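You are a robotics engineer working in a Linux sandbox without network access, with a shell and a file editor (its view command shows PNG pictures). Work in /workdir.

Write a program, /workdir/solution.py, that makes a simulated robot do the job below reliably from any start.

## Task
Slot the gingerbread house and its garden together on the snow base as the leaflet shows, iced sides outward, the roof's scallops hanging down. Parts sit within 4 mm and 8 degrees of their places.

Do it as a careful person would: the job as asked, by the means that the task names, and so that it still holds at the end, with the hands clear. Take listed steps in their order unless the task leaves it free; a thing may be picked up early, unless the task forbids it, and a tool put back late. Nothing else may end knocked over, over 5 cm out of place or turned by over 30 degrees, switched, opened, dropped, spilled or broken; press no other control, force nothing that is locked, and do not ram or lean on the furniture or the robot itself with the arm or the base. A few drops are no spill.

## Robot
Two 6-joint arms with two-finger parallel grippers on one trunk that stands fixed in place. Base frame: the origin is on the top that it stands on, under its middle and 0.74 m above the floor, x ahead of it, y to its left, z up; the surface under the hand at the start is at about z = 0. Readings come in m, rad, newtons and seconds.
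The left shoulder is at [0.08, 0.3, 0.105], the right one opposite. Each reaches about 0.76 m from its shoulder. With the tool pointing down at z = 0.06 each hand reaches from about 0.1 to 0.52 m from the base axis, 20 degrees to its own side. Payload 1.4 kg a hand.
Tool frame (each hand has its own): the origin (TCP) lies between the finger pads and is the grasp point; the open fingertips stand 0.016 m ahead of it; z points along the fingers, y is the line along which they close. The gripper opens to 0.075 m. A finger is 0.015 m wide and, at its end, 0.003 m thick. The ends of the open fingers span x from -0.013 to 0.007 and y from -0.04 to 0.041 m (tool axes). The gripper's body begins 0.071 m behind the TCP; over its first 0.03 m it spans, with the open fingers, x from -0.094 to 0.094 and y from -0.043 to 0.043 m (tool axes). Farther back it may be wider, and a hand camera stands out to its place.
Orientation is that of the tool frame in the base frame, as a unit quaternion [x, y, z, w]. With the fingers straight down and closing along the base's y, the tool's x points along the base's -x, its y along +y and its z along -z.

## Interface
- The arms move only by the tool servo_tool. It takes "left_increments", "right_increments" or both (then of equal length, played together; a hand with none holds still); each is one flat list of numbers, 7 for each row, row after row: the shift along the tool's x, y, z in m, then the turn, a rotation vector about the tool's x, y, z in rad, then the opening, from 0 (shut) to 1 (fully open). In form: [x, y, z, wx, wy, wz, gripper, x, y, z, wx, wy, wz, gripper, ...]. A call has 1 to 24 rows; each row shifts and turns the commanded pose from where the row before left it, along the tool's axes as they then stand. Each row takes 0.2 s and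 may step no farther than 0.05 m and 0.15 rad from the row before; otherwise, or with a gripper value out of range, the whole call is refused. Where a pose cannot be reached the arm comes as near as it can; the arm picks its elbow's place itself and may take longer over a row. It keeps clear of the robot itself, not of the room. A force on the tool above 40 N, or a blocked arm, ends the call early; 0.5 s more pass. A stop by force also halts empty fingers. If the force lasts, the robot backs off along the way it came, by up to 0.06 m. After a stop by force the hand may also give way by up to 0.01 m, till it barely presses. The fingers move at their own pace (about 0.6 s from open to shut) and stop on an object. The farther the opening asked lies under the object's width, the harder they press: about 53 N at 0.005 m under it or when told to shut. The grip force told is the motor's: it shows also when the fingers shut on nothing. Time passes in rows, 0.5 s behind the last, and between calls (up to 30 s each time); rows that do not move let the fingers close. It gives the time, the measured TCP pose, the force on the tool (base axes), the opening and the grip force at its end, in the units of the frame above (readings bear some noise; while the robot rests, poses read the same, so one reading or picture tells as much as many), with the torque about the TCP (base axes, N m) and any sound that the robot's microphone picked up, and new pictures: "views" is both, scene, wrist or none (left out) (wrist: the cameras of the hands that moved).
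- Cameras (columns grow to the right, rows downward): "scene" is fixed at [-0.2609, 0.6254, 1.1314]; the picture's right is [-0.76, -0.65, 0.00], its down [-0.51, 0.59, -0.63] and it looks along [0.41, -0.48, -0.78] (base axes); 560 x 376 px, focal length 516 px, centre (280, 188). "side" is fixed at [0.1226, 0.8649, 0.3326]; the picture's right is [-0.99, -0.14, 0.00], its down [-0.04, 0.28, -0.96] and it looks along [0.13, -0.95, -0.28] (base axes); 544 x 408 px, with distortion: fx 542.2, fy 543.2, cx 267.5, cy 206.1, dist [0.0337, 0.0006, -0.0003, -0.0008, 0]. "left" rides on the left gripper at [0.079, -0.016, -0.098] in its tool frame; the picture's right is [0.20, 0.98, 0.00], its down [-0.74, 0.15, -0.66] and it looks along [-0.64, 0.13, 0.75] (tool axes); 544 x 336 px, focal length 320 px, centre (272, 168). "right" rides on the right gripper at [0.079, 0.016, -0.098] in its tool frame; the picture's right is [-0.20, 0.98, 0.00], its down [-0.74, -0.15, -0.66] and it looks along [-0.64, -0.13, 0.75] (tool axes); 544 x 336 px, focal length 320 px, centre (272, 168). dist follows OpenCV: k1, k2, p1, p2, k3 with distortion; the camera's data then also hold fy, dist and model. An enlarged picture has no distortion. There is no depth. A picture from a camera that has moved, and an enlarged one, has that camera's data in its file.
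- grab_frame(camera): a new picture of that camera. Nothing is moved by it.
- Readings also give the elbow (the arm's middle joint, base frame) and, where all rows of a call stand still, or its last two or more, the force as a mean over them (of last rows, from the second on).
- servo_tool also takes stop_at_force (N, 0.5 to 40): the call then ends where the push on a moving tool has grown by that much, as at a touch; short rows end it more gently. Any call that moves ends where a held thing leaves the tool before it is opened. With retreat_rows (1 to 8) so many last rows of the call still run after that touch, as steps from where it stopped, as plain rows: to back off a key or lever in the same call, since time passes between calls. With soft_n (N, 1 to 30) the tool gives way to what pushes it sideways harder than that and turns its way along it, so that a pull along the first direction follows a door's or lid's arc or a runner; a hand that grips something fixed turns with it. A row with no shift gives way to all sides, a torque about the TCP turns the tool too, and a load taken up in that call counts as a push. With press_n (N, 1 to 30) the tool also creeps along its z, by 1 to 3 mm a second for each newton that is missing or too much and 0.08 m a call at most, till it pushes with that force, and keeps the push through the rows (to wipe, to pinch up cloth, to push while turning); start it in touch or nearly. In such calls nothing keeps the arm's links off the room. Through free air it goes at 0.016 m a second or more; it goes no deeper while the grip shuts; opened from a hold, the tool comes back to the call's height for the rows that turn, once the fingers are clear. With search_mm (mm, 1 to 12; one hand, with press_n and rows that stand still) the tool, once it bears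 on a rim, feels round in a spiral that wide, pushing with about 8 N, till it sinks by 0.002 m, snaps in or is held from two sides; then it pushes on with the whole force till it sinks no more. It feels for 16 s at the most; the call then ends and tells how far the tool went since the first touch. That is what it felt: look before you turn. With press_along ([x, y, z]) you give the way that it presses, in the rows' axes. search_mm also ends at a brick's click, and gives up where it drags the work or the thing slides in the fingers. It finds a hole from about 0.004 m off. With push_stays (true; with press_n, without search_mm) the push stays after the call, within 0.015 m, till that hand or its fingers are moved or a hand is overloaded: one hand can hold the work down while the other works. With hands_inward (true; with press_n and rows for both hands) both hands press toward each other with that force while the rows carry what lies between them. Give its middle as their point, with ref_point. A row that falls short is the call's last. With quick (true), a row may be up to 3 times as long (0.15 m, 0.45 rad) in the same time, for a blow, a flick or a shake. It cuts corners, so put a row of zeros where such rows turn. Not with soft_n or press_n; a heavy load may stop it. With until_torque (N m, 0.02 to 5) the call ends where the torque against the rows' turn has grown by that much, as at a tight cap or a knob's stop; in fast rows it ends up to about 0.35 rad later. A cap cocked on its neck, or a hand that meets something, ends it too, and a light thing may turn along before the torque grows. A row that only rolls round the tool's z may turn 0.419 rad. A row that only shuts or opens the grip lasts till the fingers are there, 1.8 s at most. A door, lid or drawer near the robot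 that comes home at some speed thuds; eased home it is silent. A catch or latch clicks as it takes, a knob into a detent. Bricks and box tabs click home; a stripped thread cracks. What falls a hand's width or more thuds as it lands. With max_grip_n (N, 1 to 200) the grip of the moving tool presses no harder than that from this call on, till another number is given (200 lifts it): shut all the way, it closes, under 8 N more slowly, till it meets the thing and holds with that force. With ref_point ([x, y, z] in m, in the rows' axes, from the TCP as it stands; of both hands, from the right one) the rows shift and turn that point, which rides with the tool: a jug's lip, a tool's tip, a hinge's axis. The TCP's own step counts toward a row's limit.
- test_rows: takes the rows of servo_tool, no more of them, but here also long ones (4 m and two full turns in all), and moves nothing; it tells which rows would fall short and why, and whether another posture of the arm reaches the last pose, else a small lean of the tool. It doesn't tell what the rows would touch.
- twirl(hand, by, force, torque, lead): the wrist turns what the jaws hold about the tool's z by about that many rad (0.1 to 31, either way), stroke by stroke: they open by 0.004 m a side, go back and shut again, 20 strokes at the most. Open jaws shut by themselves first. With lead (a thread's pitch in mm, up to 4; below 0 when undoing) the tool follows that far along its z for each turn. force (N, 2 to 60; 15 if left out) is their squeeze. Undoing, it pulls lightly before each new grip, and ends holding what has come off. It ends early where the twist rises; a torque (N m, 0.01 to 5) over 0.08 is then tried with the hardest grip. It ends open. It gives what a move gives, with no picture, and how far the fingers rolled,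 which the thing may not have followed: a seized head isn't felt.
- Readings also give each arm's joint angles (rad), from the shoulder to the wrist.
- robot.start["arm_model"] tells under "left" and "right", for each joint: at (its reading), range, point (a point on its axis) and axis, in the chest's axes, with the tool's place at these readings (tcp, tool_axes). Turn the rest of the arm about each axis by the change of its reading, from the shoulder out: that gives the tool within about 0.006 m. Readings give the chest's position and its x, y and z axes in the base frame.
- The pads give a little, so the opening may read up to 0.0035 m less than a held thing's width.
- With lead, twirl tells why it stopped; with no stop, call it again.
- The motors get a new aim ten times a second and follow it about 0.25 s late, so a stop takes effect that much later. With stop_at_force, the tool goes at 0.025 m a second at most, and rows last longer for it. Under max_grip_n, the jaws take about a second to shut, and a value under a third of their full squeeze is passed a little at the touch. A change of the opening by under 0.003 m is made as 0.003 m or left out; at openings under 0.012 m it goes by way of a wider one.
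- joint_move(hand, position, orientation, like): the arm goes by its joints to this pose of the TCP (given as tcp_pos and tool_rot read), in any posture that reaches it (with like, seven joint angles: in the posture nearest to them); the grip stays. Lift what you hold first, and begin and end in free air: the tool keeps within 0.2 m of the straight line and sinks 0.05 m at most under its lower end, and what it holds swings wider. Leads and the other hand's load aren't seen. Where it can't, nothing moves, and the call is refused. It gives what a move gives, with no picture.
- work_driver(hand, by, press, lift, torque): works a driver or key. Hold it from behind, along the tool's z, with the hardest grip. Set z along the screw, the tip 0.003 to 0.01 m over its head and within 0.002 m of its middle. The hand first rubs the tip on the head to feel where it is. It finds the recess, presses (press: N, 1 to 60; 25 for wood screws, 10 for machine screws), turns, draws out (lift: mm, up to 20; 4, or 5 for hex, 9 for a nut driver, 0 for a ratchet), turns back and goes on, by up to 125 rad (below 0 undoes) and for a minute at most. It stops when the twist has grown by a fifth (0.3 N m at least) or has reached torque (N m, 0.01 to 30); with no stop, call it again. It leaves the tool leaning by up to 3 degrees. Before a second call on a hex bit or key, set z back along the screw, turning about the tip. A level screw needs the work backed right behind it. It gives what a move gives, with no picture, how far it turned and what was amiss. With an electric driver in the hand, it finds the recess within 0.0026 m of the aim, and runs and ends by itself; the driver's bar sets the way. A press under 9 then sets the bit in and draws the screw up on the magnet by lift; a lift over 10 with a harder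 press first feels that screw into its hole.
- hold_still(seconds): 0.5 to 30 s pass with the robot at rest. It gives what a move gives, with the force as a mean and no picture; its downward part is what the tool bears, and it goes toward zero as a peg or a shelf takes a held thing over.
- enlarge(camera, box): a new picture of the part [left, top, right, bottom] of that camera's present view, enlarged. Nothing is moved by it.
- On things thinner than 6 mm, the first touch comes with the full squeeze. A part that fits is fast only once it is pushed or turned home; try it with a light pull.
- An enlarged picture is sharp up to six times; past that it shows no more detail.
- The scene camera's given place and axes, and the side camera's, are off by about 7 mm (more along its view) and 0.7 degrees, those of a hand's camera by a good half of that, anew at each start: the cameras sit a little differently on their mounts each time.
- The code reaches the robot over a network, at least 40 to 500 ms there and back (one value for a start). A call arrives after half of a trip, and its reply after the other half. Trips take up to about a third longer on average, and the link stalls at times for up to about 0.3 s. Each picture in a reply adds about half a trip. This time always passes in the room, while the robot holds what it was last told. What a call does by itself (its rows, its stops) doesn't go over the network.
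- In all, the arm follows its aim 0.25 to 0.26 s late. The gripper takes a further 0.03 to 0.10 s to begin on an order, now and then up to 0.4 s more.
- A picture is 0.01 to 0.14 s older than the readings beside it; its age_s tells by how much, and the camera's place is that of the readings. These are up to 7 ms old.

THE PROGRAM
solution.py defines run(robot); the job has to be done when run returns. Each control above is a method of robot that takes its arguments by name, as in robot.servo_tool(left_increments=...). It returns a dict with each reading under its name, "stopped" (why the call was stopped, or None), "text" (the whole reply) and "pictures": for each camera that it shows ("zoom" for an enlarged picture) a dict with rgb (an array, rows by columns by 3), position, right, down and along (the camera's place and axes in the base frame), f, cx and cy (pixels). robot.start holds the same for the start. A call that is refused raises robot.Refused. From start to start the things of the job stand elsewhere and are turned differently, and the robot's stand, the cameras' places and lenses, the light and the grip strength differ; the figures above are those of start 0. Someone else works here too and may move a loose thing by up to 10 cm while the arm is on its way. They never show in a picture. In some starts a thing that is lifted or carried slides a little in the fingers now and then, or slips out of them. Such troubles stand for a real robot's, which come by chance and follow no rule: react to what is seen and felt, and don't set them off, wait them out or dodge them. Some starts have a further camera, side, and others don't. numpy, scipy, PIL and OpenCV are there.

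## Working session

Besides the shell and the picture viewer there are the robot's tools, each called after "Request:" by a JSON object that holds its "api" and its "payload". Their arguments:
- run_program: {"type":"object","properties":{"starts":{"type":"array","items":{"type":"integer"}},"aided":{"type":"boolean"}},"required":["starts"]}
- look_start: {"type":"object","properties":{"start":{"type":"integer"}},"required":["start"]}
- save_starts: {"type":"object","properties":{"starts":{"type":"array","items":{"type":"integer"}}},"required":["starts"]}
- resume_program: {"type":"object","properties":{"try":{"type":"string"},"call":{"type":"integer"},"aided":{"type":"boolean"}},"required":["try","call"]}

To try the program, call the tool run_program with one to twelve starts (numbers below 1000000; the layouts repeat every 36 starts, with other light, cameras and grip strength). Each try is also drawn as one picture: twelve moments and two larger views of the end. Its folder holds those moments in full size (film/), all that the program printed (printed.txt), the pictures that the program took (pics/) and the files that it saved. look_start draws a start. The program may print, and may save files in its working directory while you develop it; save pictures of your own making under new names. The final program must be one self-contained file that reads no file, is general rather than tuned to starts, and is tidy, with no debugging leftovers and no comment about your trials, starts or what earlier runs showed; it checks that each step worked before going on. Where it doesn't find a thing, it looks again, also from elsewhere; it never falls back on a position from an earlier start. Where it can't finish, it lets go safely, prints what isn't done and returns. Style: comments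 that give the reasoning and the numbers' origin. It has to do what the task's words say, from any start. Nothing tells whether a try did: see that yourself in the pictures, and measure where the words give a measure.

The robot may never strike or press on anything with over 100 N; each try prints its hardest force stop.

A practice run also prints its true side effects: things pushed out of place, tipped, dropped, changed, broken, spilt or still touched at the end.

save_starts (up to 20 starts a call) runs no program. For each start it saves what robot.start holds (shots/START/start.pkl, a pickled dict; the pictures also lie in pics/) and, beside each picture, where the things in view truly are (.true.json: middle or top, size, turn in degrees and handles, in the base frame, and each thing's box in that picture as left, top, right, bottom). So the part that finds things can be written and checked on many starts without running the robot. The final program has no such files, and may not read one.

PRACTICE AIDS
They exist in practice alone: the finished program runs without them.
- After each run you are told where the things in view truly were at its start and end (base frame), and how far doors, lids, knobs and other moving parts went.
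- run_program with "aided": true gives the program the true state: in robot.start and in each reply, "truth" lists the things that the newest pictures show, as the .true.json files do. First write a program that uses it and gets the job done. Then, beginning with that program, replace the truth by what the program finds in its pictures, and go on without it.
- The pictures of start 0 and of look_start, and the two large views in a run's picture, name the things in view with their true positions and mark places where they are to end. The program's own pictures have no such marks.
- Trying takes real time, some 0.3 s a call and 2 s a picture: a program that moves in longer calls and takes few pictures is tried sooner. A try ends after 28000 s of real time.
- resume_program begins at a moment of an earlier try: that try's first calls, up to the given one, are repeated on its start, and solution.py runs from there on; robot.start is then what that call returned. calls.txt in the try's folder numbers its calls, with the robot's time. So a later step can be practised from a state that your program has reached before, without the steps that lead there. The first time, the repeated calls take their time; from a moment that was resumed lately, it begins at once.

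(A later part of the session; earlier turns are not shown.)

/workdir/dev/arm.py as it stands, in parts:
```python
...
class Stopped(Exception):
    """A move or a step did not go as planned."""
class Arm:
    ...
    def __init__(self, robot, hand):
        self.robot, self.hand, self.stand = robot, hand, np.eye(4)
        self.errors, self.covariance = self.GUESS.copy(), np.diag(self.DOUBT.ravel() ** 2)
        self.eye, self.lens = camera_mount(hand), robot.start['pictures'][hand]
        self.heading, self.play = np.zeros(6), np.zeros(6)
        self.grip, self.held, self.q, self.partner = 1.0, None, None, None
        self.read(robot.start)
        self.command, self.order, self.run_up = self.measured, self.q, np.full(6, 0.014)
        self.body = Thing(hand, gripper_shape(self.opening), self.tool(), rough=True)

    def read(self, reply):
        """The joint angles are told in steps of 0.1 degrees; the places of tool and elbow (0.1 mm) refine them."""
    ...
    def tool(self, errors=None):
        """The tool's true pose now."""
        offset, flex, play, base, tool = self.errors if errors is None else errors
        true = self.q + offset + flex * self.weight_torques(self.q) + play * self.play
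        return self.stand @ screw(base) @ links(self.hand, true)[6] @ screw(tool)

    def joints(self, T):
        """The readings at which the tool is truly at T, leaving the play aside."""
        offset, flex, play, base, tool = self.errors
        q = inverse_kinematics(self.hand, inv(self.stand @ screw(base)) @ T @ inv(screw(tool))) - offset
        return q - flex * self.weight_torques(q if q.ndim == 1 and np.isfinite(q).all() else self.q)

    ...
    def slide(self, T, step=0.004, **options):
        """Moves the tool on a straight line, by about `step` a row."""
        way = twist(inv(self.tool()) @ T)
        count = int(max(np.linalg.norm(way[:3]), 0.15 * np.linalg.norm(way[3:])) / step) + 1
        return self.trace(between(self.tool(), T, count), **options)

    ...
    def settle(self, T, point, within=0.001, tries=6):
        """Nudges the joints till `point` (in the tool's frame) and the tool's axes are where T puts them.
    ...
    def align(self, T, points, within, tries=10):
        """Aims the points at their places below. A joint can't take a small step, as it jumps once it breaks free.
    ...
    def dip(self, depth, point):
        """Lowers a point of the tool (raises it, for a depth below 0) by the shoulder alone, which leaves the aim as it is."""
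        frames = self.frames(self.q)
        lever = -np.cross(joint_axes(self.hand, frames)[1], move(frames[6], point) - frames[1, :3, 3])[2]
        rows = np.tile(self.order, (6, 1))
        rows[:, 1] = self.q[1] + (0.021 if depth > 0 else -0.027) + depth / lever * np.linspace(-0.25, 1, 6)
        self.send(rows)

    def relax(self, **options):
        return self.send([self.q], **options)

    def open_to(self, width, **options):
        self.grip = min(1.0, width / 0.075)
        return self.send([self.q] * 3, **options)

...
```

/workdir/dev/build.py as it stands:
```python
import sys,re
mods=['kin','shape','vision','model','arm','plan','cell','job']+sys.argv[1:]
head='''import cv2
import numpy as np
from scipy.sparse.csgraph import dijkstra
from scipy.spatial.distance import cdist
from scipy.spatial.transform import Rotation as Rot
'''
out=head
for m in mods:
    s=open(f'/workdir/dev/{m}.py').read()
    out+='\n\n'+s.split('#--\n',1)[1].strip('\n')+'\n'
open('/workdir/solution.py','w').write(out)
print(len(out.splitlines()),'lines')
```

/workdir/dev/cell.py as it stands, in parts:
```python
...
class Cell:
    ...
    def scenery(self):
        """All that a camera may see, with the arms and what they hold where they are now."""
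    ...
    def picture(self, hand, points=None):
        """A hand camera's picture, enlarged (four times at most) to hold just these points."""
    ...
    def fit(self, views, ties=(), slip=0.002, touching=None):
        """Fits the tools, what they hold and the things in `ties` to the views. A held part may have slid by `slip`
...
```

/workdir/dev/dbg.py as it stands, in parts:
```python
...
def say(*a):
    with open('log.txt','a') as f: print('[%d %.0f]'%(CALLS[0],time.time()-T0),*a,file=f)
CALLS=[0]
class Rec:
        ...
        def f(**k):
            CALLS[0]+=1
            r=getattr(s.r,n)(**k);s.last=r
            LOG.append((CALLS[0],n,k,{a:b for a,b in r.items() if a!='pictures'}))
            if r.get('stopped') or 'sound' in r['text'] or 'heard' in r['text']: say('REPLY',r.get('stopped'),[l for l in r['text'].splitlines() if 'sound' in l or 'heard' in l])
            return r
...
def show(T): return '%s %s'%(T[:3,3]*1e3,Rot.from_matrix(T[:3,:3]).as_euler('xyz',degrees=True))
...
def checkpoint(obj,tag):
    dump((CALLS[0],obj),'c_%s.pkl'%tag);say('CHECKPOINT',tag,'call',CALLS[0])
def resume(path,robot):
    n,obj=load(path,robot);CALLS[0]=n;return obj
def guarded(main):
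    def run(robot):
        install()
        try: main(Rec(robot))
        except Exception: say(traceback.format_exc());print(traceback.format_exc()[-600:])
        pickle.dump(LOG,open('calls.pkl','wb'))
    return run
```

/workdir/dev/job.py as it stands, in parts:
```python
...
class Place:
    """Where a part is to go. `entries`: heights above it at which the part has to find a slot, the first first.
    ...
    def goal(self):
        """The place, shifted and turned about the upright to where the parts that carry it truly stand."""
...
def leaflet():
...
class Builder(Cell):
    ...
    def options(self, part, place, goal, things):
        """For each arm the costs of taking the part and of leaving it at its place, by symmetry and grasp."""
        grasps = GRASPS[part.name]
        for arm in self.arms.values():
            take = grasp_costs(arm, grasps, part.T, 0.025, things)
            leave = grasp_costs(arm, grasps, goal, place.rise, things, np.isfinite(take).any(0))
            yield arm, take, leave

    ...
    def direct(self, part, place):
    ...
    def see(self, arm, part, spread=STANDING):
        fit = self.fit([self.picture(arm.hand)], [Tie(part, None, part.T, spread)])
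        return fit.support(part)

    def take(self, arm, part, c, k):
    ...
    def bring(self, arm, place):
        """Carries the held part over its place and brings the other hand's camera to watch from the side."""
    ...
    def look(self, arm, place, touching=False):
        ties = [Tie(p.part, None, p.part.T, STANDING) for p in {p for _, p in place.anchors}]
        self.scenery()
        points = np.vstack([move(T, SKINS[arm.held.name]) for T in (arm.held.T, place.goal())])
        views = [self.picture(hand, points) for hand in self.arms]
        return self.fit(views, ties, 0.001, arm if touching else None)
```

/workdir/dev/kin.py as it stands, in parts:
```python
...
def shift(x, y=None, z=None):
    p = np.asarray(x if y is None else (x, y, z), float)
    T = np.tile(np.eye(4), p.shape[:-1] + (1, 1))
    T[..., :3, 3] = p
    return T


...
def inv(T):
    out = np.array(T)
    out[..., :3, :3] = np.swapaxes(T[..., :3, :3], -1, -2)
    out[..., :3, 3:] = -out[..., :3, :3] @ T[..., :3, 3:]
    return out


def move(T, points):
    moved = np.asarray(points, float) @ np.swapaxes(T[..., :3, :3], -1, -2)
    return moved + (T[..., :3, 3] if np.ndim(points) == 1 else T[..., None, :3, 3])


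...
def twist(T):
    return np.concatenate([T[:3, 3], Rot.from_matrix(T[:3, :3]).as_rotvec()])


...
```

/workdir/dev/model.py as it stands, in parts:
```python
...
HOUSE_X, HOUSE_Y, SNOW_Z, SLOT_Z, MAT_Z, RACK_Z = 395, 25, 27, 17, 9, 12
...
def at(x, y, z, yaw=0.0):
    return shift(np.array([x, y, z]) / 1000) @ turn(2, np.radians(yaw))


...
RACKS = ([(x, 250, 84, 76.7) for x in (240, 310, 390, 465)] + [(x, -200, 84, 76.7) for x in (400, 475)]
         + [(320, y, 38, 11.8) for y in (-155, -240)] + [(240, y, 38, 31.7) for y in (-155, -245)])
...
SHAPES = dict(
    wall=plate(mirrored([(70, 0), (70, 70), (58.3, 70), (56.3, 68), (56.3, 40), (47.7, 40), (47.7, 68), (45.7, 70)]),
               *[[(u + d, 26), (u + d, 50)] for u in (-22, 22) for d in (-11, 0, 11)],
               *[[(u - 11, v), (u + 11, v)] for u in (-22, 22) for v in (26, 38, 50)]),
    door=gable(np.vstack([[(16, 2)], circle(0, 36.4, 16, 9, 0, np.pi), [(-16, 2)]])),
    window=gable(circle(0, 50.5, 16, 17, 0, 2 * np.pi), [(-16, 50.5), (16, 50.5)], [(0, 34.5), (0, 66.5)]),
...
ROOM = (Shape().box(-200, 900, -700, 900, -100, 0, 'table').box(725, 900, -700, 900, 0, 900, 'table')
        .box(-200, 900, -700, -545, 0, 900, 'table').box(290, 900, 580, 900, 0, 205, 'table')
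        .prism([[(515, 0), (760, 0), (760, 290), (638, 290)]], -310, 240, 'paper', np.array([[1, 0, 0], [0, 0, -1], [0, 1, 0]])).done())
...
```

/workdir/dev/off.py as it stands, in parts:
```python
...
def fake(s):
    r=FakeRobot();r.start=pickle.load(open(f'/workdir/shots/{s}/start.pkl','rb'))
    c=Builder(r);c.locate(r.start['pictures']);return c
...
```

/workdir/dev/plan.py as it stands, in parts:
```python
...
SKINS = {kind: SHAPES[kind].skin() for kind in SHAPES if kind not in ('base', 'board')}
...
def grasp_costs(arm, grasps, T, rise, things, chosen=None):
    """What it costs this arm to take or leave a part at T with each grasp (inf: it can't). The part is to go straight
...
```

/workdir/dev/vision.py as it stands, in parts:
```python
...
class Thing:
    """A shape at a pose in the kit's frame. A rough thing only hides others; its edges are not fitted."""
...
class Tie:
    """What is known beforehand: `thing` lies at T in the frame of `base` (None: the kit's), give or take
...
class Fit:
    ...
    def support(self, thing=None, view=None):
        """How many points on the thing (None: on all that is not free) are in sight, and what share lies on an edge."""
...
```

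```bash
cd /workdir; cat dev/job.py dev/dbg.py dev/x.py dev/off.py build.py
```

```text
from cell import *
#--
class Place:
    """Where a part is to go. `entries`: heights above it at which the part has to find a slot, the first first.
    `anchors`: points in the part's frame (mm) and the places of the parts that take them."""

    def __init__(self, name, kind, T, entries, anchors=()):
        self.name, self.kind, self.T, self.anchors = name, kind, T, anchors
        self.entries = np.array(entries) / 1000
        self.rise = max(self.entries, default=0) + 0.014
        self.part = None

    def goal(self):
        """The place, shifted and turned about the upright to where the parts that carry it truly stand."""
        if not self.anchors:
            return self.T
        drawn = move(self.T, np.array([point for point, place in self.anchors]) / 1000)
        true = np.array([move(place.part.T @ inv(place.T), p) for p, (_, place) in zip(drawn, self.anchors)])
        a, b = ((p - p.mean(0)) @ (1, 1j, 0) for p in (drawn, true))
        return shift(true.mean(0)) @ turn(2, np.angle(np.vdot(a, b))) @ shift(-drawn.mean(0)) @ self.T


def leaflet():
    walls = [Place(f'{name} wall', 'wall', at(HOUSE_X, HOUSE_Y + 45 * s, SLOT_Z, -90 * s), [10]) for name, s in SIDE.items()]
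    gables = [Place(f'{kind} gable', kind, at(HOUSE_X + 52 * s, HOUSE_Y, SNOW_Z, 90 + 90 * s), [60, 30],
                    [((0, -45 * s, 35), walls[0]), ((0, 45 * s, 35), walls[1])]) for kind, s in (('window', 1), ('door', -1))]
    slope = shift(-LUG / 1000, 0, (SLOPE - LUG) / 1000) @ turn(1, np.pi / 4) @ shift(-0.0035, 0, 0)
    roofs = [Place(f'{name} roof', 'roof', at(HOUSE_X, HOUSE_Y, SNOW_Z, -90 * s) @ slope, [],
                   [((0, 52 * s, 0), gables[0]), ((0, -52 * s, 0), gables[1])]) for name, s in SIDE.items()]
    top = SNOW_Z + SHOULDER
    ridge = Place('ridge', 'ridge', at(HOUSE_X, HOUSE_Y, top), [11.7], [((52, 0, 10), gables[0]), ((-52, 0, 10), gables[1])])
    sweets = [Place(name, name.split()[-1], at(HOUSE_X + x, HOUSE_Y, top + 8), [6], [((d, 0, 0), ridge) for d in (-9, 9)])
              for name, x in (('back gumdrop', 31), ('front gumdrop', -31), ('chimney', 0))]
    garden = [Place(name, name.split()[-1], at(x, HOUSE_Y + y, SLOT_Z), [10])
              for name, x, y in (('left stick', 302, 26), ('right stick', 302, -26), ('tree', 288, 72), ('man', 288, -72),
                                 ('left fence', 238, 60), ('right fence', 238, -60))]
    return walls + gables + roofs + [ridge] + sweets + garden


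GRASPS = {kind: Grasps(kind) for kind in SKINS}
STANDING = [0.001, 0.002, 0.0003, 0.005, 0.03, 0.012]


class Builder(Cell):
    def survey(self):
        for arm in self.arms.values():
            s = SIDE[arm.hand]
            for y, facing in ((0.25 * s, (-0.6, 0, 1)), (0.2 * s, (0, 0.7 * s, 1)), (0.025, (0, s, 0.9)), (0.025, (-0.7, 0.3 * s, 1)), (0.25 * s, (0.2, -0.4 * s, 1))):
                self.watch(arm, move(shift(0.35, y, 0.03), [(-0.05, 0, 0), (0.05, 0, 0)]), np.array([facing]), distance=(0.27, 0.4))
                self.fit([self.picture(arm.hand)])
            self.park(arm)

    def park(self, arm):
        home = np.array([0, -0.45, 1.95, 1.1, np.pi / 2, 0])
        if span(arm.q, home) > 0.03:
            self.travel(arm, home, 0.02)

    def options(self, part, place, goal, things):
        """For each arm the costs of taking the part and of leaving it at its place, by symmetry and grasp."""
        grasps = GRASPS[part.name]
        for arm in self.arms.values():
            take = grasp_costs(arm, grasps, part.T, 0.025, things)
            leave = grasp_costs(arm, grasps, goal, place.rise, things, np.isfinite(take).any(0))
            yield arm, take, leave

    def fixed(self, *spared):
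        return self.kit + [part for part in self.parts if part not in spared] + [self.stand, Thing('room', ROOM)]

    def direct(self, part, place):
        grasps, best = GRASPS[part.name], (np.inf,)
        for arm, take, leave in self.options(part, place, place.goal(), self.fixed(part)):
            total = take.min(0) + leave.min(0) + grasps.cost
            c = total.argmin()
            if total[c] < best[0]:
                best = (total[c], arm, c, take[:, c].argmin(), leave[:, c].argmin())
        return best

    def see(self, arm, part, spread=STANDING):
        fit = self.fit([self.picture(arm.hand)], [Tie(part, None, part.T, spread)])
        return fit.support(part)

    def take(self, arm, part, c, k):
        grasps = GRASPS[part.name]
        grasp, back = grasps.poses[k, c], shift(0, 0, -grasps.depth[c] - 0.026)
        self.park(arm.partner)
        arm.open_to(grasps.opening[c])
        self.travel(arm, arm.joints(part.T @ grasp @ back))
        self.see(arm, part)
        arm.settle(part.T @ grasp @ back, np.zeros(3), 0.002, 3)
        arm.slide(part.T @ grasp)
        self.see(arm, part)
        arm.settle(part.T @ grasp, np.zeros(3), 0.0012)
        while arm.pinch(grasps.width[c]) < 4.5:
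            arm.open_to(grasps.opening[c])
        # The pads centre the part and turn it flat between them.
        off = twist(inv(arm.tool()) @ part.T @ grasp) * (1, 0, 1, 0, 1, 0)
        arm.held, arm.seat = part, screw(off) @ inv(grasp)
        arm.slide(shift(0, 0, 0.025) @ arm.tool())
        self.fit([self.picture(arm.hand)])

    def bring(self, arm, place):
        """Carries the held part over its place and brings the other hand's camera to watch from the side."""
        goal, skin = place.goal(), SKINS[arm.held.name]
        tool = goal @ inv(arm.seat)
        self.travel(arm, arm.joints(shift(0, 0, place.rise) @ tool))
        blockers = []
        for T in (tool, tool @ shift(0, 0, -0.05)):
            middles, radii = arm.balls(arm.joints(T), arm.opening)
            blockers.append(Balls(middles, radii))
        sight = goal[:3, 3] - (tool @ arm.eye)[:3, 3]
        aside = np.array([sight[1], -sight[0], 0]) / np.hypot(*sight[:2])
        foot = move(shift(0, 0, max(place.entries, default=0) + 0.004) @ goal, skin[skin[:, 2] < 0.001])
        self.watch(arm.partner, foot[::len(foot) // 8 + 1], np.array([aside, -aside]) + (0, 0, 0.6), blockers)

    def look(self, arm, place, touching=False):
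        ties = [Tie(p.part, None, p.part.T, STANDING) for p in {p for _, p in place.anchors}]
        self.scenery()
        points = np.vstack([move(T, SKINS[arm.held.name]) for T in (arm.held.T, place.goal())])
        views = [self.picture(hand, points) for hand in self.arms]
        return self.fit(views, ties, 0.001, arm if touching else None)
from job import *
#--
import pickle,time,os,sys,traceback,copy
np.set_printoptions(precision=1,suppress=True,linewidth=220)
LOG=[];NF=[0];T0=time.time()
def say(*a):
    with open('log.txt','a') as f: print('[%d %.0f]'%(CALLS[0],time.time()-T0),*a,file=f)
CALLS=[0]
class Rec:
    def __init__(s,robot): s.r=robot;s.start=robot.start;s.Refused=robot.Refused;s.last=None
    def __getattr__(s,n):
        if n.startswith('__'): raise AttributeError(n)
        def f(**k):
            CALLS[0]+=1
            r=getattr(s.r,n)(**k);s.last=r
            LOG.append((CALLS[0],n,k,{a:b for a,b in r.items() if a!='pictures'}))
            if r.get('stopped') or 'sound' in r['text'] or 'heard' in r['text']: say('REPLY',r.get('stopped'),[l for l in r['text'].splitlines() if 'sound' in l or 'heard' in l])
            return r
        return f
def overlay(fit,k=0,scale=1.5):
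    p=fit.probes[k];v=p.view
    im=cv2.resize(np.ascontiguousarray(v.rgb[:,:,::-1]),None,fx=scale,fy=scale,interpolation=cv2.INTER_CUBIC)
    if len(p.px):
        at=p.linearise([])[0];found,score=p.peaks(at,1.0)
        good=(score>0.65)&(np.abs(found-at)<1.2)
        for q,g in zip(p.px+p.normal*at[:,None],good):
            cv2.circle(im,tuple(np.rint(((q+0.5)*scale-0.5)*16).astype(int)),14,(0,255,0) if g else (255,0,255),-1,cv2.LINE_AA,4)
    return im
def dump(obj,name):
    class P(pickle.Pickler):
        def persistent_id(s,o):
            if isinstance(o,Rec) or type(o).__name__=='FakeRobot': return 'robot'
            for k,v in NAMED.items():
                if o is v: return k
        def reducer_override(s,o):
            if type(o) is View: return (_mkview,({k:v for k,v in o.__dict__.items() if k not in('log','mount')},),{'mount':o.mount})
            return NotImplemented
    with open(name,'wb') as f: P(f).dump(obj)
def _mkview(d):
    v=View.__new__(View);v.__dict__.update(d);v.log=np.log(v.rgb.astype(np.float32)+12);return v
NAMED={**{'S_'+k:v for k,v in SHAPES.items()},'POLE':POLE,'ROOM':ROOM,**{'L%d'%k:v for k,v in LINK_SHAPES.items()},**{'c_'+c.__name__:c for c in(Thing,View,Tie,Shape,Arm,Cell,Grasps,Balls,Builder,Place)},'mk':_mkview}
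def load(name,robot):
    class U(pickle.Unpickler):
        def persistent_load(s,k): return robot if k=='robot' else NAMED[k]
    with open(name,'rb') as f: o=U(f).load()
    for c in o:
        if isinstance(c,Cell): c.arms['left'].partner,c.arms['right'].partner=c.arms['right'],c.arms['left']
    return o
_fit=Cell.fit
def fit_(self,views,*a,**k):
    NF[0]+=1;dump((self,views,a,k),'f%03d.pkl'%NF[0])
    self.scenery();before={arm.hand:arm.tool() for arm in self.arms.values()};seats={h:getattr(x,'seat',None) for h,x in self.arms.items()}
    t=time.time();f=_fit(self,views,*a,**k)
    s='fit %d %.1fs'%(NF[0],time.time()-t)
    for v in views: s+=' | %s f%.0f %d %.2f d%s'%(v.mount.name,v.f,*f.support(view=v),twist(inv(before[v.mount.name])@v.mount.T)*1e3 if v.mount.name in before else '')
    for th in f.free:
        if th.name in SHAPES: s+='\n      %s %d %.2f at %s sd %s'%(th.name,*f.support(th),show(th.T),np.sqrt(np.diag(f.spread(th)))*1e3)
    for h,x in self.arms.items():
        if x.held: s+=' seat d%s'%(twist(x.seat@inv(seats[h]))*1e3)
    say(s)
    ims=[overlay(f,i) for i in range(len(views))];H=max(i.shape[0] for i in ims)
    cv2.imwrite('f%03d.jpg'%NF[0],np.hstack([np.pad(i,((0,H-i.shape[0]),(0,0),(0,0))) for i in ims]))
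    return f
def show(T): return '%s %s'%(T[:3,3]*1e3,Rot.from_matrix(T[:3,:3]).as_euler('xyz',degrees=True))
def install(): Cell.fit=fit_
def checkpoint(obj,tag):
    dump((CALLS[0],obj),'c_%s.pkl'%tag);say('CHECKPOINT',tag,'call',CALLS[0])
def resume(path,robot):
    n,obj=load(path,robot);CALLS[0]=n;return obj
def guarded(main):
    def run(robot):
        install()
        try: main(Rec(robot))
        except Exception: say(traceback.format_exc());print(traceback.format_exc()[-600:])
        pickle.dump(LOG,open('calls.pkl','wb'))
    return run
from dbg import *
#--
def main(robot):
    b=resume('/workdir/runs/031_start4/c_b.pkl',robot);L,R=b.arms['left'],b.arms['right'];pl=b.places[0]
    L.run_up=np.full(6,.014)
    rng=np.random.default_rng(0);G=pl.goal();top=shift(0,0,.01)@G
    L.seat=load('/workdir/runs/031_start4/f015.pkl',robot)[0].arms['left'].seat
    feet=np.array([(0,-.07,0),(0,.07,0)])
    def err():
        e=twist(L.tool()@L.seat@inv(top)@shift(top[:3,3]));p=(L.tool()@L.seat)[:3,3]-top[:3,3];return '(%.1f %.1f z%.1f y%.0f m%.2f)'%(*p*1e3,e[5]*1e3,L.wrist_plan(top@inv(L.seat),move(L.seat,feet))[2]*1e3),p[2]
    L.slide(shift(0,0,.012)@top@inv(L.seat));R.relax();b.look(L,pl)
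    for trial in range(12):
        T=shift(*rng.normal(size=2)*.001,.007)@top@inv(L.seat)
        L.slide(T);L.settle(T,L.seat[:3,3],.002,3);L.relax();out=[err()[0]];pt=L.seat[:3,3]
        n=CALLS[0];L.align(top@inv(L.seat),move(L.seat,feet),.0004);out.append('a%d'%(CALLS[0]-n)+err()[0])
        b.look(L,pl);out.append('seen'+err()[0])
        n=CALLS[0];L.align(top@inv(L.seat),move(L.seat,feet),.0004);out.append('a%d'%(CALLS[0]-n)+err()[0])
        q=L.q;L.dip(err()[1]+.005,pt);out.append('dip'+err()[0]+str((L.q-q)*1e3))
        b.look(L,pl,True)
        say('TRIAL',*out,'seen',err()[0],L.run_up[3:]*1e3)
run=guarded(main)
# offline helper: a fake robot from a saved start
from dbg import *
class FakeRobot: pass
def fake(s):
    r=FakeRobot();r.start=pickle.load(open(f'/workdir/shots/{s}/start.pkl','rb'))
    c=Builder(r);c.locate(r.start['pictures']);return c
import dbg
from v import sheet
def refit(d,n):
    c,views,a,k=load(f'/workdir/runs/{d}/f{n:03d}.pkl',FakeRobot())
    return c,views,a,k
def wire(view,things,box,scale,only=None):
    """crop with thin model edges"""
    x0,y0,x1,y1=box
    im=cv2.resize(np.ascontiguousarray(view.rgb[y0:y1,x0:x1,::-1]),None,fx=scale,fy=scale,interpolation=cv2.INTER_CUBIC)
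    pts,al,ow=Probes.edge_points(view,things,.35,[])
    px,z=view.project(pts);ok=(px>(x0,y0)).all(1)&(px<(x1,y1)).all(1)&(z>.02);px=px[ok];z=z[ok]
    dep=Caster(view,things).cast(px[:,None]+np.array([[.03,.02],[-.03,-.02],[.02,-.03],[-.02,.03]]))[1].max(1)
    for q in px[dep>z-.0012]: cv2.circle(im,tuple(np.rint(((q-(x0,y0)+.5)*scale-.5)*16).astype(int)),10,(0,255,0),-1,cv2.LINE_AA,4)
    return imcat: build.py: No such file or directory
```

```bash
cd /workdir; cat dev/build.py dev/sh.py; tail -30 runs/036_*/log.txt; ls runs | tail -5; ls runs/031_start4 | head -60
```

```text
import sys,re
mods=['kin','shape','vision','model','arm','plan','cell','job']+sys.argv[1:]
head='''import cv2
import numpy as np
from scipy.sparse.csgraph import dijkstra
from scipy.spatial.distance import cdist
from scipy.spatial.transform import Rotation as Rot
'''
out=head
for m in mods:
    s=open(f'/workdir/dev/{m}.py').read()
    out+='\n\n'+s.split('#--\n',1)[1].strip('\n')+'\n'
open('/workdir/solution.py','w').write(out)
print(len(out.splitlines()),'lines')
import sys,cv2
from v import sheet
# usage: sh.py dir cols scale n1 n2 ...
d=sys.argv[1]
ims=[]
for n in sys.argv[4:]:
    im=cv2.imread(f'{d}/f{int(n):03d}.jpg' if n.isdigit() else f'{d}/{n}');cv2.putText(im,n,(4,20),0,.7,(0,255,255),2);ims.append(im)
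sheet(ims,int(sys.argv[2]),'/tmp/a.png',float(sys.argv[3]))
[182 226] fit 14 0.4s | left f320 478 0.95 d[-0.1  0.4 -0.4 -1.4 -0.5  0.2] | right f543 479 0.89 d[-0.5 -0.   0.2 -1.  -0.8 -0.2]
      wall 530 0.77 at [396.1  69.8  33.7] [  0.6   0.1 -90. ] sd [0.2 0.1 0.1 1.4 2.6 2.1] seat d[-0.   0.   0.  -1.8 -2.7 -0.9]
[185 231] fit 15 0.5s | left f320 473 0.94 d[-0.1  0.2 -0.4 -0.2 -0.4  1.5] | right f573 487 0.91 d[-0.5  0.1  0.2 -0.2 -0.8 -0.6]
      wall 453 0.70 at [394.4  70.3  22.3] [ -0.8   0.8 -90.1] sd [0.2 0.1 0.1 1.6 3.3 2.2] seat d[ 0.   0.   0.   2.7 -0.9  1.2]
[185 231] TRIAL (-3.3 -0.2 z6.2 y-2 m4.17) a7(0.9 -0.8 z6.3 y-1 m0.20) seen(1.1 -0.7 z6.3 y0 m0.27) a0(1.1 -0.7 z6.3 y0 m0.27) dip(-0.6 0.2 z-5.1 y1 m0.54)[ 1.6 29.7  0.4 -1.2 -1.7  1.4] seen (-0.6 0.1 z-5.2 y-1 m0.69) [12.9 23.9 18.4]
[196 249] fit 16 0.5s | left f320 476 0.95 d[ 0.2  0.2 -0.4 -0.9  0.2  0.7] | right f550 479 0.89 d[-0.4 -0.   0.2 -0.9 -0.3 -0.2]
      wall 530 0.72 at [395.3  70.5  30.9] [  0.2   0.6 -89.9] sd [0.2 0.1 0.1 1.4 2.6 2. ] seat d[ 0.   0.  -0.1 -5.9 -2.4 -1.2]
[204 265] fit 17 0.5s | left f320 476 0.93 d[ 0.1  0.2 -0.8 -0.5 -1.4 -0.2] | right f566 477 0.91 d[-0.4  0.1  0.2 -0.4 -0.3 -0.5]
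      wall 458 0.68 at [394.4  70.1  25.3] [ -0.7   0.8 -90. ] sd [0.2 0.1 0.1 1.5 3.4 2.2] seat d[-0.1 -0.   0.1  1.4  4.3 -0.2]
[204 265] TRIAL (-3.1 0.2 z3.4 y1 m3.71) a4(0.5 -0.2 z3.5 y0 m0.25) seen(0.6 0.2 z3.7 y3 m0.84) a5(0.4 -0.6 z3.7 y0 m0.20) dip(-0.3 -0.1 z-2.3 y0 m0.38)[-0.1 15.9  0.3 -1.6 -0.3 -0.2] seen (-0.4 -0.2 z-2.4 y0 m0.49) [11.  22.8 17.1]
[218 291] fit 18 0.4s | left f320 479 0.94 d[ 0.3  0.3 -0.1 -0.4  0.9  0. ] | right f543 478 0.88 d[-0.4  0.   0.2 -0.5 -0.4 -0.1]
      wall 536 0.69 at [394.5  70.4  32.5] [  0.1   0.4 -89.9] sd [0.2 0.1 0.1 1.4 2.9 2.1] seat d[ 0.   0.  -0.1 -2.2 -1.1 -0.9]
[222 299] fit 19 0.4s | left f320 474 0.94 d[ 0.   0.3 -0.6  0.9 -0.3 -0.7] | right f577 486 0.91 d[-0.4  0.1  0.1 -0.2 -0.3 -0.5]
      wall 452 0.72 at [394.3  70.3  21.5] [ -1.4   1.  -90. ] sd [0.2 0.1 0.1 1.5 3.3 2.1] seat d[-0.1 -0.   0.   3.2  7.2  1.5]
[222 299] TRIAL (-1.6 0.2 z5.7 y-1 m2.49) a10(-0.2 -0.1 z5.4 y0 m1.10) seen(-0.2 0.1 z5.5 y2 m1.29) a1(0.5 -0.4 z5.6 y1 m0.39) dip(-0.1 0.3 z-6.1 y2 m1.05)[-1.6 30.6  0.2 -5.1 -0.   0. ] seen (-0.6 0.1 z-6.1 y-1 m0.91) [11.9 24.4 17.1]
[238 328] fit 20 0.4s | left f320 480 0.95 d[ 0.1  0.2 -0.1 -0.3  0.3  0. ] | right f546 479 0.89 d[-0.4  0.1  0.2 -0.6 -0.4 -0.2]
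      wall 532 0.66 at [395.2  70.5  31.8] [ -0.1   0.1 -90. ] sd [0.2 0.1 0.1 1.4 2.9 2.1] seat d[-0.   0.  -0.  -3.6 -1.7 -0.5]
[246 347] fit 21 0.4s | left f320 474 0.94 d[-0.   0.4 -0.4 -0.8 -0.9  0.4] | right f572 485 0.90 d[-0.4  0.1  0.2 -0.3 -0.6 -0.4]
      wall 461 0.68 at [394.3  70.4  22.5] [ -1.1   0.5 -90.1] sd [0.2 0.1 0.1 1.6 3.3 2.2] seat d[ 0.  -0.   0.1  3.2 -0.5  0.7]
[246 347] TRIAL (-0.1 0.3 z4.8 y-1 m1.22) a10(0.3 -0.0 z4.7 y-1 m0.72) seen(0.4 0.3 z4.7 y0 m0.88) a5(0.6 -0.6 z4.9 y-0 m0.07) dip(-0.6 0.2 z-4.9 y-0 m0.52)[-0.3 24.9  0.8 -2.1 -1.2  0. ] seen (-0.6 -0.1 z-5.0 y-1 m0.85) [11.8 25.4 17.1]
[254 363] fit 22 0.4s | left f320 479 0.94 d[ 0.1  0.5 -0.1 -1.   0.1  0. ] | right f543 477 0.88 d[-0.3  0.   0.2 -0.6 -0.5 -0.2]
      wall 538 0.70 at [395.7  69.5  32.5] [ -0.   -0.5 -90. ] sd [0.2 0.1 0.1 1.4 2.7 2. ] seat d[-0.   0.  -0.1  1.5 -1.7 -0.2]
[257 371] fit 23 0.4s | left f320 474 0.93 d[-0.   0.4 -0.3 -0.9 -0.3  0. ] | right f573 486 0.91 d[-0.3  0.   0.1 -0.4 -0.4 -0.4]
      wall 438 0.70 at [394.4  70.3  22.3] [ -1.3   0.3 -90. ] sd [0.2 0.1 0.1 1.6 3.5 2.2] seat d[0.  0.  0.1 0.4 0.8 0.2]
[257 371] TRIAL (-1.8 1.8 z5.3 y1 m3.51) a2(0.7 -1.0 z5.5 y-0 m0.37) seen(0.8 -1.0 z5.5 y-0 m0.37) a0(0.8 -1.0 z5.5 y-0 m0.37) dip(-0.5 -0.2 z-5.0 y0 m0.87)[ 1.4 27.   0.8 -2.2 -1.  -0. ] seen (-0.6 -0.2 z-5.0 y-0 m0.90) [12.4 25.2 17.1]
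[268 396] fit 24 0.4s | left f320 480 0.95 d[ 0.3  0.5 -0.2 -1.5 -0.3  0.2] | right f545 480 0.88 d[-0.2 -0.   0.2 -1.  -0.5 -0.2]
      wall 535 0.68 at [395.1  70.4  32.4] [  0.1   0.2 -89.8] sd [0.2 0.1 0.1 1.4 3.  2.1] seat d[ 0.1  0.  -0.1 -2.2  1.1 -1.1]
[275 413] fit 25 0.4s | left f320 475 0.94 d[-0.1  0.1 -0.5 -0.2 -1.2 -0.6] | right f572 488 0.89 d[-0.3  0.   0.1 -0.4 -0.5 -0.5]
      wall 462 0.68 at [394.6  70.4  22.8] [ -0.9   0.8 -90.1] sd [0.2 0.1 0.1 1.5 3.4 2.1] seat d[-0.1 -0.   0.1  2.4 -1.8  1.3]
[275 413] TRIAL (-1.5 -1.0 z5.2 y-1 m2.25) a5(0.6 -0.4 z5.2 y1 m0.34) seen(0.5 -0.2 z5.2 y3 m0.69) a4(1.0 -0.7 z5.4 y-1 m0.25) dip(-0.6 0.5 z-4.7 y-1 m0.23)[ 2.6 26.2  0.7 -0.4 -0.1 -0.5] seen (-0.5 0.3 z-4.8 y-3 m0.59) [11.1 24.  17.1]
032_start4
033_start4
034_start4
035_start4
036_start4
c_a.pkl
c_b.pkl
calls.pkl
calls.txt
f001.jpg
f001.pkl
f002.jpg
f002.pkl
f003.jpg
f003.pkl
f004.jpg
f004.pkl
f005.jpg
f005.pkl
f006.jpg
f006.pkl
f007.jpg
f007.pkl
f008.jpg
f008.pkl
f009.jpg
f009.pkl
f010.jpg
f010.pkl
f011.jpg
f011.pkl
f012.jpg
f012.pkl
f013.jpg
f013.pkl
f014.jpg
f014.pkl
f015.jpg
f015.pkl
f016.jpg
f016.pkl
f017.jpg
f017.pkl
f018.jpg
f018.pkl
film
film.png
log.txt
pics
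printed.txt
solution.py
```

View /workdir/start0/pics/000_scene.png

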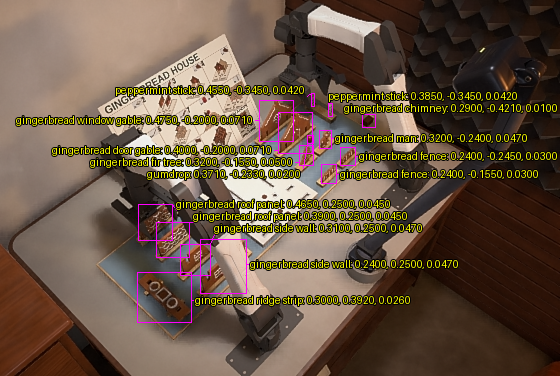

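```bash
cd /workdir/dev; python3 - <<'E'
s=open('job.py').read()
s=s.replace('''    def __init__(self, name, kind, T, entries, anchors=()):
        self.name, self.kind, self.T, self.anchors = name, kind, T, anchors
''','''    def __init__(self, name, kind, T, entries, anchors=()):
        self.name, self.kind, self.T, self.anchors = name, kind, T, anchors
''')
s=s.replace('''GRASPS = {kind''','''# The points of each kind of part (mm) that have to find their way into a slot, or over a peg.
TIPS = {kind: np.array([(0, -u, 0), (0, u, 0)]) / 1000
        for kind, u in dict(wall=70, roof=52, door=45, window=45, tree=14, man=14, fence=30, chimney=12, stick=0, gumdrop=0).items()}
TIPS['ridge'] = np.array([(-0.052, 0, 0), (0.052, 0, 0)])
GRASPS = {kind''')
s+='''
    def height(self, arm, place):
        """How far the highest and the lowest tip of the held part are above their places."""
        tips = TIPS[place.kind]
        rise = (move(arm.tool() @ arm.seat, tips) - move(place.goal(), tips))[:, 2]
        return rise.max(), rise.min()

    def hover(self, arm, place, height):
        T = shift(0, 0, height) @ place.goal() @ inv(arm.seat)
        arm.slide(T)
        arm.settle(T, arm.seat[:3, 3], 0.002, 3)
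        arm.relax()

    def aim(self, arm, place, height):
        arm.align(shift(0, 0, height) @ place.goal() @ inv(arm.seat), move(arm.seat, TIPS[place.kind]), 0.0004)

    def enter(self, arm, place):
        """Gets the held part a few mm into its slot. It won't slide in from the rim, so a miss means a new aim."""
        entry = place.entries[0]
        for _ in range(8):
            self.hover(arm, place, entry + 0.007)
            self.look(arm, place)
            self.aim(arm, place, entry)
            self.look(arm, place)
            self.aim(arm, place, entry)
            arm.dip(self.height(arm, place)[0] - entry + 0.005, arm.seat[:3, 3])
            self.look(arm, place, touching=True)
            if self.height(arm, place)[0] < entry - 0.0015:
                return
        raise Stopped('it does not go in')

    def release(self, arm, c):
        part, grasps = arm.held, GRASPS[arm.held.name]
        self.scenery()
        arm.open_to(grasps.opening[c])
        arm.held = None
        arm.slide(arm.tool() @ shift(0, 0, -grasps.depth[c] - 0.026))

    def inspect(self, part, spread=SEATED):
        points = move(part.T, SKINS[part.name])
        return self.fit([self.picture(hand, points) for hand in self.arms], [Tie(part, None, part.T, spread)]).support(part)
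'''
s=s.replace('''STANDING = [0.001, 0.002, 0.0003, 0.005, 0.03, 0.012]
''','''STANDING = [0.001, 0.002, 0.0003, 0.005, 0.03, 0.012]
SEATED = [0.002, 0.002, 0.002, 0.03, 0.08, 0.03]
''')
open('job.py','w').write(s)
s=open('arm.py').read()
s=s.replace("self.q, np.full(6, 0.014)","self.q, np.array([0, 0, 0, 12, 24, 17]) / 1000")
open('arm.py','w').write(s)
s=open('dbg.py').read()
s+='''
def trace(cls,*names):
    for n in names:
        def wrap(f,n=n):
            def g(self,*a,**k):
                c=CALLS[0];r=f(self,*a,**k)
                arm=self if isinstance(self,Arm) else a[0] if a and isinstance(a[0],Arm) else None
                t=''
                if arm is not None:
                    t=arm.hand+' tcp '+show(arm.tool())+' open %.1f F%.1f'%(arm.opening*1e3,arm.squeeze)
                    if arm.held and PLACE:
                        P=arm.tool()@arm.seat;G=PLACE[0].goal();tips=TIPS[PLACE[0].kind]
                        t=arm.hand+' tips %s rot %s F%.1f f%s'%(((move(P,tips)-move(G,tips))*1e3).tolist().__repr__() and np.array2string(((move(P,tips)-move(G,tips))*1e3).ravel()),np.degrees(twist(P@inv(G))[3:]),arm.squeeze,arm.force)
                say('  >',n,'(%d)'%(CALLS[0]-c),t,'' if r is None or isinstance(r,(dict,Fit)) else r)
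                return r
            return g
        setattr(cls,n,wrap(getattr(cls,n)))
PLACE=[]
'''
open('dbg.py','w').write(s)
E
cat > x.py <<'E'
from dbg import *
#--
def main(robot):
    trace(Builder,'take','bring','hover','aim','look','release','inspect');trace(Arm,'dip','pinch')
    b=resume('/workdir/runs/031_start4/c_a.pkl',robot)
    for a in b.arms.values(): a.run_up=np.array([0,0,0,12,24,17])/1000;a.order=a.q
    b.places=leaflet()
    for i,pl in enumerate(b.places[:3]):
        PLACE[:]=[pl]
        used=[p.part for p in b.places]
        opts=[(b.direct(p,pl),p) for p in b.parts if p.name==pl.kind and p not in used]
        (cost,arm,c,kt,kl),part=min(opts,key=lambda o:o[0][0])
        say('PLACE',pl.name,cost,arm.hand,c,show(GRASPS[part.name].poses[kl,c]))
        S=GRASPS[part.name].symmetries;part.T=part.T@S[kt]@inv(S[kl])
        b.take(arm,part,c,kl);b.bring(arm,pl);arm.partner.relax();pl.part=part
        checkpoint((b,arm.hand,c),'%d_over'%i)
        if i==2: 
            b.look(arm,pl);break
        b.enter(arm,pl)
        arm.dip(b.height(arm,pl)[0]+.002,arm.seat[:3,3]);b.look(arm,pl,True)
        b.release(arm,c);b.inspect(part)
        checkpoint((b,),'%d_done'%i)
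run=guarded(main)
E
python3 build.py dbg x; cat > /tmp/t.py <<'E'
import sys;sys.path.insert(0,'/workdir/dev')
from off import *
c=fake(4);print(show(c.stand.T))
pl=leaflet()
print(c.direct(c.parts[5],Place('w','window',pl[2].T,[60,30]))[0])
E
python3 /tmp/t.py
```

```text
1606 lines
[-1.9 -4.9  0. ] [ 0.  -0.  -0.1]
inf
```

```bash
cd /workdir/dev; python3 - <<'E'
s=open('job.py').read()
a=s.index('    def options(self');b=s.index('    def see(self')
s=s[:a]+'''    def rests(self, part):
        """Places where a part can be stood down to be gripped anew: the free racks, either way round."""
        half = -SHAPES[part.name].low[1] * 1000
        for x, y, length, slot in RACKS:
            others = [other.T[:3, 3] for other in self.parts if other is not part]
            if slot > min(half, 75) and np.linalg.norm(others - at(x, y, RACK_Z)[:3, 3], axis=1).min() > 0.02:
                for yaw in (0, 180):
                    yield Place('rack', part.name, at(x, y, RACK_Z, yaw), [21 - RACK_Z])

    def plan(self, part, place):
        """The cost of the best way to get a part to its place, and that way's first leg: straight there, or to a rest."""
        grasps = GRASPS[part.name]
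        things = self.kit + [other for other in self.parts if other is not part] + [self.stand, Thing('room', ROOM)]

        def costs(T, rise, *ends):
            return {arm: grasp_costs(arm, grasps, T, rise, things, np.any([np.isfinite(end[arm]) for end in ends], (0, 1)) if ends else None)
                    for arm in self.arms.values()}

        def leg(take, leave, target):
            total = {arm: take[arm].min(0) + leave[arm].min(0) + grasps.cost for arm in take}
            arm = min(total, key=lambda arm: total[arm].min())
            c = total[arm].argmin()
            return total[arm][c], Leg(arm, part, c, take[arm][:, c].argmin(), leave[arm][:, c].argmin(), target)
        start, end = costs(part.T, 0.025), costs(place.goal(), place.rise)
        best = leg(start, end, place)
        for rest in self.rests(part) if best[0] > REGRIP + 2 else ():
            middle = costs(rest.T, 0.025, start, end)
            cost, first = leg(start, middle, rest)
            best = min(best, (cost + leg(middle, end, place)[0] + REGRIP, first), key=lambda way: way[0])
        return best

'''+s[b:]
s=s.replace('''class Builder(Cell):''','''REGRIP = 1.5


class Leg:
    """One pick and place: the arm, the part, its grasp, and where it goes."""

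    def __init__(self, arm, part, c, k_take, k_leave, place):
        grasps = GRASPS[part.name]
        self.arm, self.part, self.place = arm, part, place
        self.grasp, self.width, self.opening = grasps.poses[k_leave, c], grasps.width[c], grasps.opening[c]
        self.back = shift(0, 0, -grasps.depth[c] - 0.026)
        self.relabel = grasps.symmetries[k_take] @ inv(grasps.symmetries[k_leave])
        self.c = c


class Builder(Cell):''')
open('job.py','w').write(s)
E
cat > /tmp/t.py <<'E'
import sys;sys.path.insert(0,'/workdir/dev')
from off import *
c=fake(int(sys.argv[1]));print(show(c.stand.T))
for T in (at(372,-219,9),at(291,-290,9)): c.parts.append(Thing('gumdrop',SHAPES['gumdrop'],T))
c.parts.append(Thing('chimney',SHAPES['chimney'],at(276,-197,9,20)))
places=leaflet()
for pl in places:
    while pl.part is None:
        t=time.time();used=[p.part for p in places]
        cost,leg=min((c.plan(p,pl) for p in c.parts if p.name==pl.kind and p not in used),key=lambda w:w[0])
        if not np.isfinite(cost): print(pl.name,'NONE');leg.part.T=pl.T;pl.part=leg.part;break
        T=leg.place.goal()@leg.grasp;T0=leg.part.T@leg.relabel@leg.grasp
        print('%-14s %.1f %5s %.0fs'%(pl.name,cost,leg.arm.hand,time.time()-t),'from',leg.part.T[:2,3]*1e3,'to',leg.place.name,show(leg.place.T) if leg.place is not pl else '','grasp',leg.grasp[:3,3]*1e3,'z0',T0[:3,2].round(2).tolist(),'z1',T[:3,2].round(2).tolist(),'q',np.degrees(leg.arm.joints(T)).round())
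        leg.part.T=leg.place.goal();leg.place.part=leg.part
E
python3 /tmp/t.py 4 > /tmp/o4 & python3 /tmp/t.py 3 > /tmp/o3; wait; cat /tmp/o4 /tmp/o3
```

```text
[-1.9 -4.9  0. ] [ 0.  -0.  -0.1]
left wall      0.0  left 5s from [310. 250.] to left wall  grasp [-0.  -1.8 66.8] z0 [0.0, 0.26, -0.97] z1 [0.26, 0.0, -0.97] q [34. 25. 81. 60. 98. 33.]
right wall     0.2  left 3s from [240. 250.] to right wall  grasp [ 0.   1.8 66.8] z0 [-0.0, -0.26, -0.97] z1 [0.26, -0.0, -0.97] q [ 43.  41.  57.  71. 100.  42.]
window gable   7.0 right 2s from [ 475. -200.] to rack [310. 250.  12.] [0. 0. 0.] grasp [ -0.  -28.9  76.9] z0 [0.0, 0.71, -0.71] z1 [0.0, 0.71, -0.71] q [ 60.  44.  59.  35.  69. -22.]
window gable   3.4  left 3s from [310. 250.] to window gable  grasp [ -0.  -13.8  60.8] z0 [0.0, 0.26, -0.97] z1 [-0.0, -0.26, -0.97] q [ 24.  33.  74.  67.  76. 114.]
door gable     0.5 right 3s from [ 400. -200.] to door gable  grasp [-0.  -4.9 94.9] z0 [0.0, 0.71, -0.71] z1 [0.0, 0.71, -0.71] q [ 40.  13.  97.  37.  57. -40.]
left roof      2.2  left 21s from [390. 250.] to rack [240. 250.  12.] [0. 0. 0.] grasp [-0. -0. 55.] z0 [0.0, 0.0, -1.0] z1 [0.0, 0.0, -1.0] q [  0. -19. 134.  65.  90.  90.]
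left roof      0.7 right 15s from [240. 250.] to left roof  grasp [-0.   1.1 58.9] z0 [0.0, 0.71, -0.71] z1 [0.71, 0.5, -0.5] q [ 45.   8. 119.  -7.  98.  59.]
right roof     2.2  left 1s from [465. 250.] to right roof  grasp [ 0.   1.8 60.8] z0 [-0.0, -0.26, -0.97] z1 [0.26, -0.68, -0.68] q [ 27.  13. 103.  25.  60.  44.]
ridge          0.9  left 0s from [300. 392.] to ridge  grasp [-6.5  0.  15.3] z0 [0.5, 0.0, -0.87] z1 [0.5, 0.0, -0.87] q [ 43.  20.  76.  60. 110.  39.]
back gumdrop   0.5 right 1s from [ 291. -290.] to back gumdrop  grasp [-5.6 -3.2 23.3] z0 [0.13, 0.48, -0.87] z1 [0.43, 0.25, -0.87] q [43. 33. 54. 63. 97. 11.]
front gumdrop  0.5 right 0s from [ 372. -219.] to front gumdrop  grasp [-4.6 -4.6 23.3] z0 [0.48, 0.13, -0.87] z1 [0.35, 0.35, -0.87] q [48. 20. 73. 56. 91.  2.]
chimney        0.1  left 0s from [ 276. -197.] to chimney  grasp [-3.5  0.  32.1] z0 [0.17, -0.47, -0.87] z1 [0.5, 0.0, -0.87] q [ 43.  22.  68.  67. 110.  39.]
left stick     0.0 right 2s from [ 385. -345.] to left stick  grasp [-3.   0.8 53.6] z0 [-0.07, -0.25, -0.97] z1 [0.25, -0.07, -0.97] q [ 67.  31.  80.  66. 105. -98.]
right stick    0.0 right 1s from [ 455. -345.] to right stick  grasp [-1.5  0.4 47.8] z0 [-0.0, -0.26, -0.97] z1 [0.25, -0.07, -0.97] q [  64.   21.   97.   59.  105. -102.]
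tree           0.1 right 0s from [ 320. -155.] to tree  grasp [-0.  -1.8 66.8] z0 [0.0, 0.26, -0.97] z1 [0.0, 0.26, -0.97] q [ 60.  41.  57.  69.  83. -29.]
man            0.1 right 0s from [ 320. -240.] to man  grasp [-0.  -1.8 66.8] z0 [0.0, 0.26, -0.97] z1 [0.0, 0.26, -0.97] q [ 48.  13.  98.  57.  80. -41.]
left fence     0.9 right 0s from [ 240. -155.] to left fence  grasp [-0.  -1.8 30.8] z0 [0.0, 0.26, -0.97] z1 [0.0, 0.26, -0.97] q [ 65.  32.  80.  54.  84. -24.]
right fence    0.5 right 0s from [ 240. -245.] to right fence  grasp [-0. -0. 31.] z0 [0.0, 0.0, -1.0] z1 [0.0, 0.0, -1.0] q [ 60.  21.  96.  62.  90. -30.]
[  6.  -56.1   0. ] [-0.   0.   0.4]
left wall      0.0  left 4s from [310. 250.] to left wall  grasp [-0.  -1.8 60.8] z0 [0.0, 0.26, -0.97] z1 [0.26, 0.0, -0.97] q [28. 18. 93. 55. 97. 27.]
right wall     0.3  left 3s from [240. 250.] to right wall  grasp [ 0.   1.8 66.8] z0 [-0.0, -0.26, -0.97] z1 [0.26, -0.0, -0.97] q [39. 30. 74. 63. 99. 38.]
window gable   4.2 right 3s from [ 475. -200.] to rack [240. 250.  12.] [0. 0. 0.] grasp [ -0.  -28.9  76.9] z0 [0.0, 0.71, -0.71] z1 [0.0, 0.71, -0.71] q [ 70.  48.  53.  35.  76. -14.]
window gable   1.7  left 2s from [240. 250.] to window gable  grasp [ -0.  -15.5  72.1] z0 [0.0, 0.5, -0.87] z1 [-0.0, -0.5, -0.87] q [ 13.  26.  89.  58.  60. 104.]
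door gable     0.2  left 3s from [ 400. -200.] to door gable  grasp [ 0.   4.9 94.9] z0 [-0.0, -0.71, -0.71] z1 [-0.0, -0.71, -0.71] q [ 25.   2. 109.  47.  50. -57.]
left roof      2.3  left 12s from [390. 250.] to left roof  grasp [-0.  19.1 58.9] z0 [0.0, 0.71, -0.71] z1 [0.71, 0.5, -0.5] q [ 49.  26.  86.  57. 150.  24.]
right roof     2.4  left 4s from [465. 250.] to right roof  grasp [ 0.   1.8 60.8] z0 [-0.0, -0.26, -0.97] z1 [0.26, -0.68, -0.68] q [ 20.   9. 108.  28.  56.  37.]
ridge          0.9  left 1s from [300. 392.] to ridge  grasp [-6.5  0.  15.3] z0 [0.5, 0.0, -0.87] z1 [0.5, 0.0, -0.87] q [ 39.  11.  88.  56. 108.  34.]
back gumdrop   0.8 right 6s from [ 291. -290.] to back gumdrop  grasp [-9.2  0.  21.2] z0 [0.71, 0.0, -0.71] z1 [0.71, 0.0, -0.71] q [ 55.  37.  52.  61. 126.  46.]
front gumdrop  0.5 right 2s from [ 372. -219.] to front gumdrop  grasp [-4.6 -4.6 23.3] z0 [0.48, 0.13, -0.87] z1 [0.35, 0.35, -0.87] q [53. 29. 61. 60. 94.  7.]
chimney        0.1  left 0s from [ 276. -197.] to chimney  grasp [-3.5  0.  32.1] z0 [0.17, -0.47, -0.87] z1 [0.5, 0.0, -0.87] q [ 38.  13.  81.  62. 108.  34.]
left stick     0.2 right 7s from [ 385. -345.] to left stick  grasp [-6.   0.  52.4] z0 [-0.0, -0.5, -0.87] z1 [0.5, -0.0, -0.87] q [  75.   33.   84.   54.  119. -107.]
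right stick    0.0 right 5s from [ 455. -345.] to right stick  grasp [-1.5  0.4 47.8] z0 [0.07, -0.25, -0.97] z1 [0.25, -0.07, -0.97] q [ 68.  30.  83.  64. 105. -97.]
tree           0.3  left 0s from [ 320. -155.] to tree  grasp [ 0.   1.8 54.8] z0 [-0.0, -0.26, -0.97] z1 [-0.0, -0.26, -0.97] q [ 33.  -2. 118.  56.  77. -56.]
man            0.1 right 0s from [ 320. -240.] to man  grasp [-0.  -1.8 66.8] z0 [0.0, 0.26, -0.97] z1 [0.0, 0.26, -0.97] q [ 54.  20.  89.  58.  81. -35.]
left fence     0.9 right 1s from [ 240. -155.] to left fence  grasp [-0.  -1.8 30.8] z0 [0.0, 0.26, -0.97] z1 [0.0, 0.26, -0.97] q [ 68.  43.  62.  61.  85. -21.]
right fence    0.5 right 0s from [ 240. -245.] to right fence  grasp [-0. -0. 31.] z0 [0.0, 0.0, -1.0] z1 [0.0, 0.0, -1.0] q [ 65.  30.  83.  66.  90. -25.]
```

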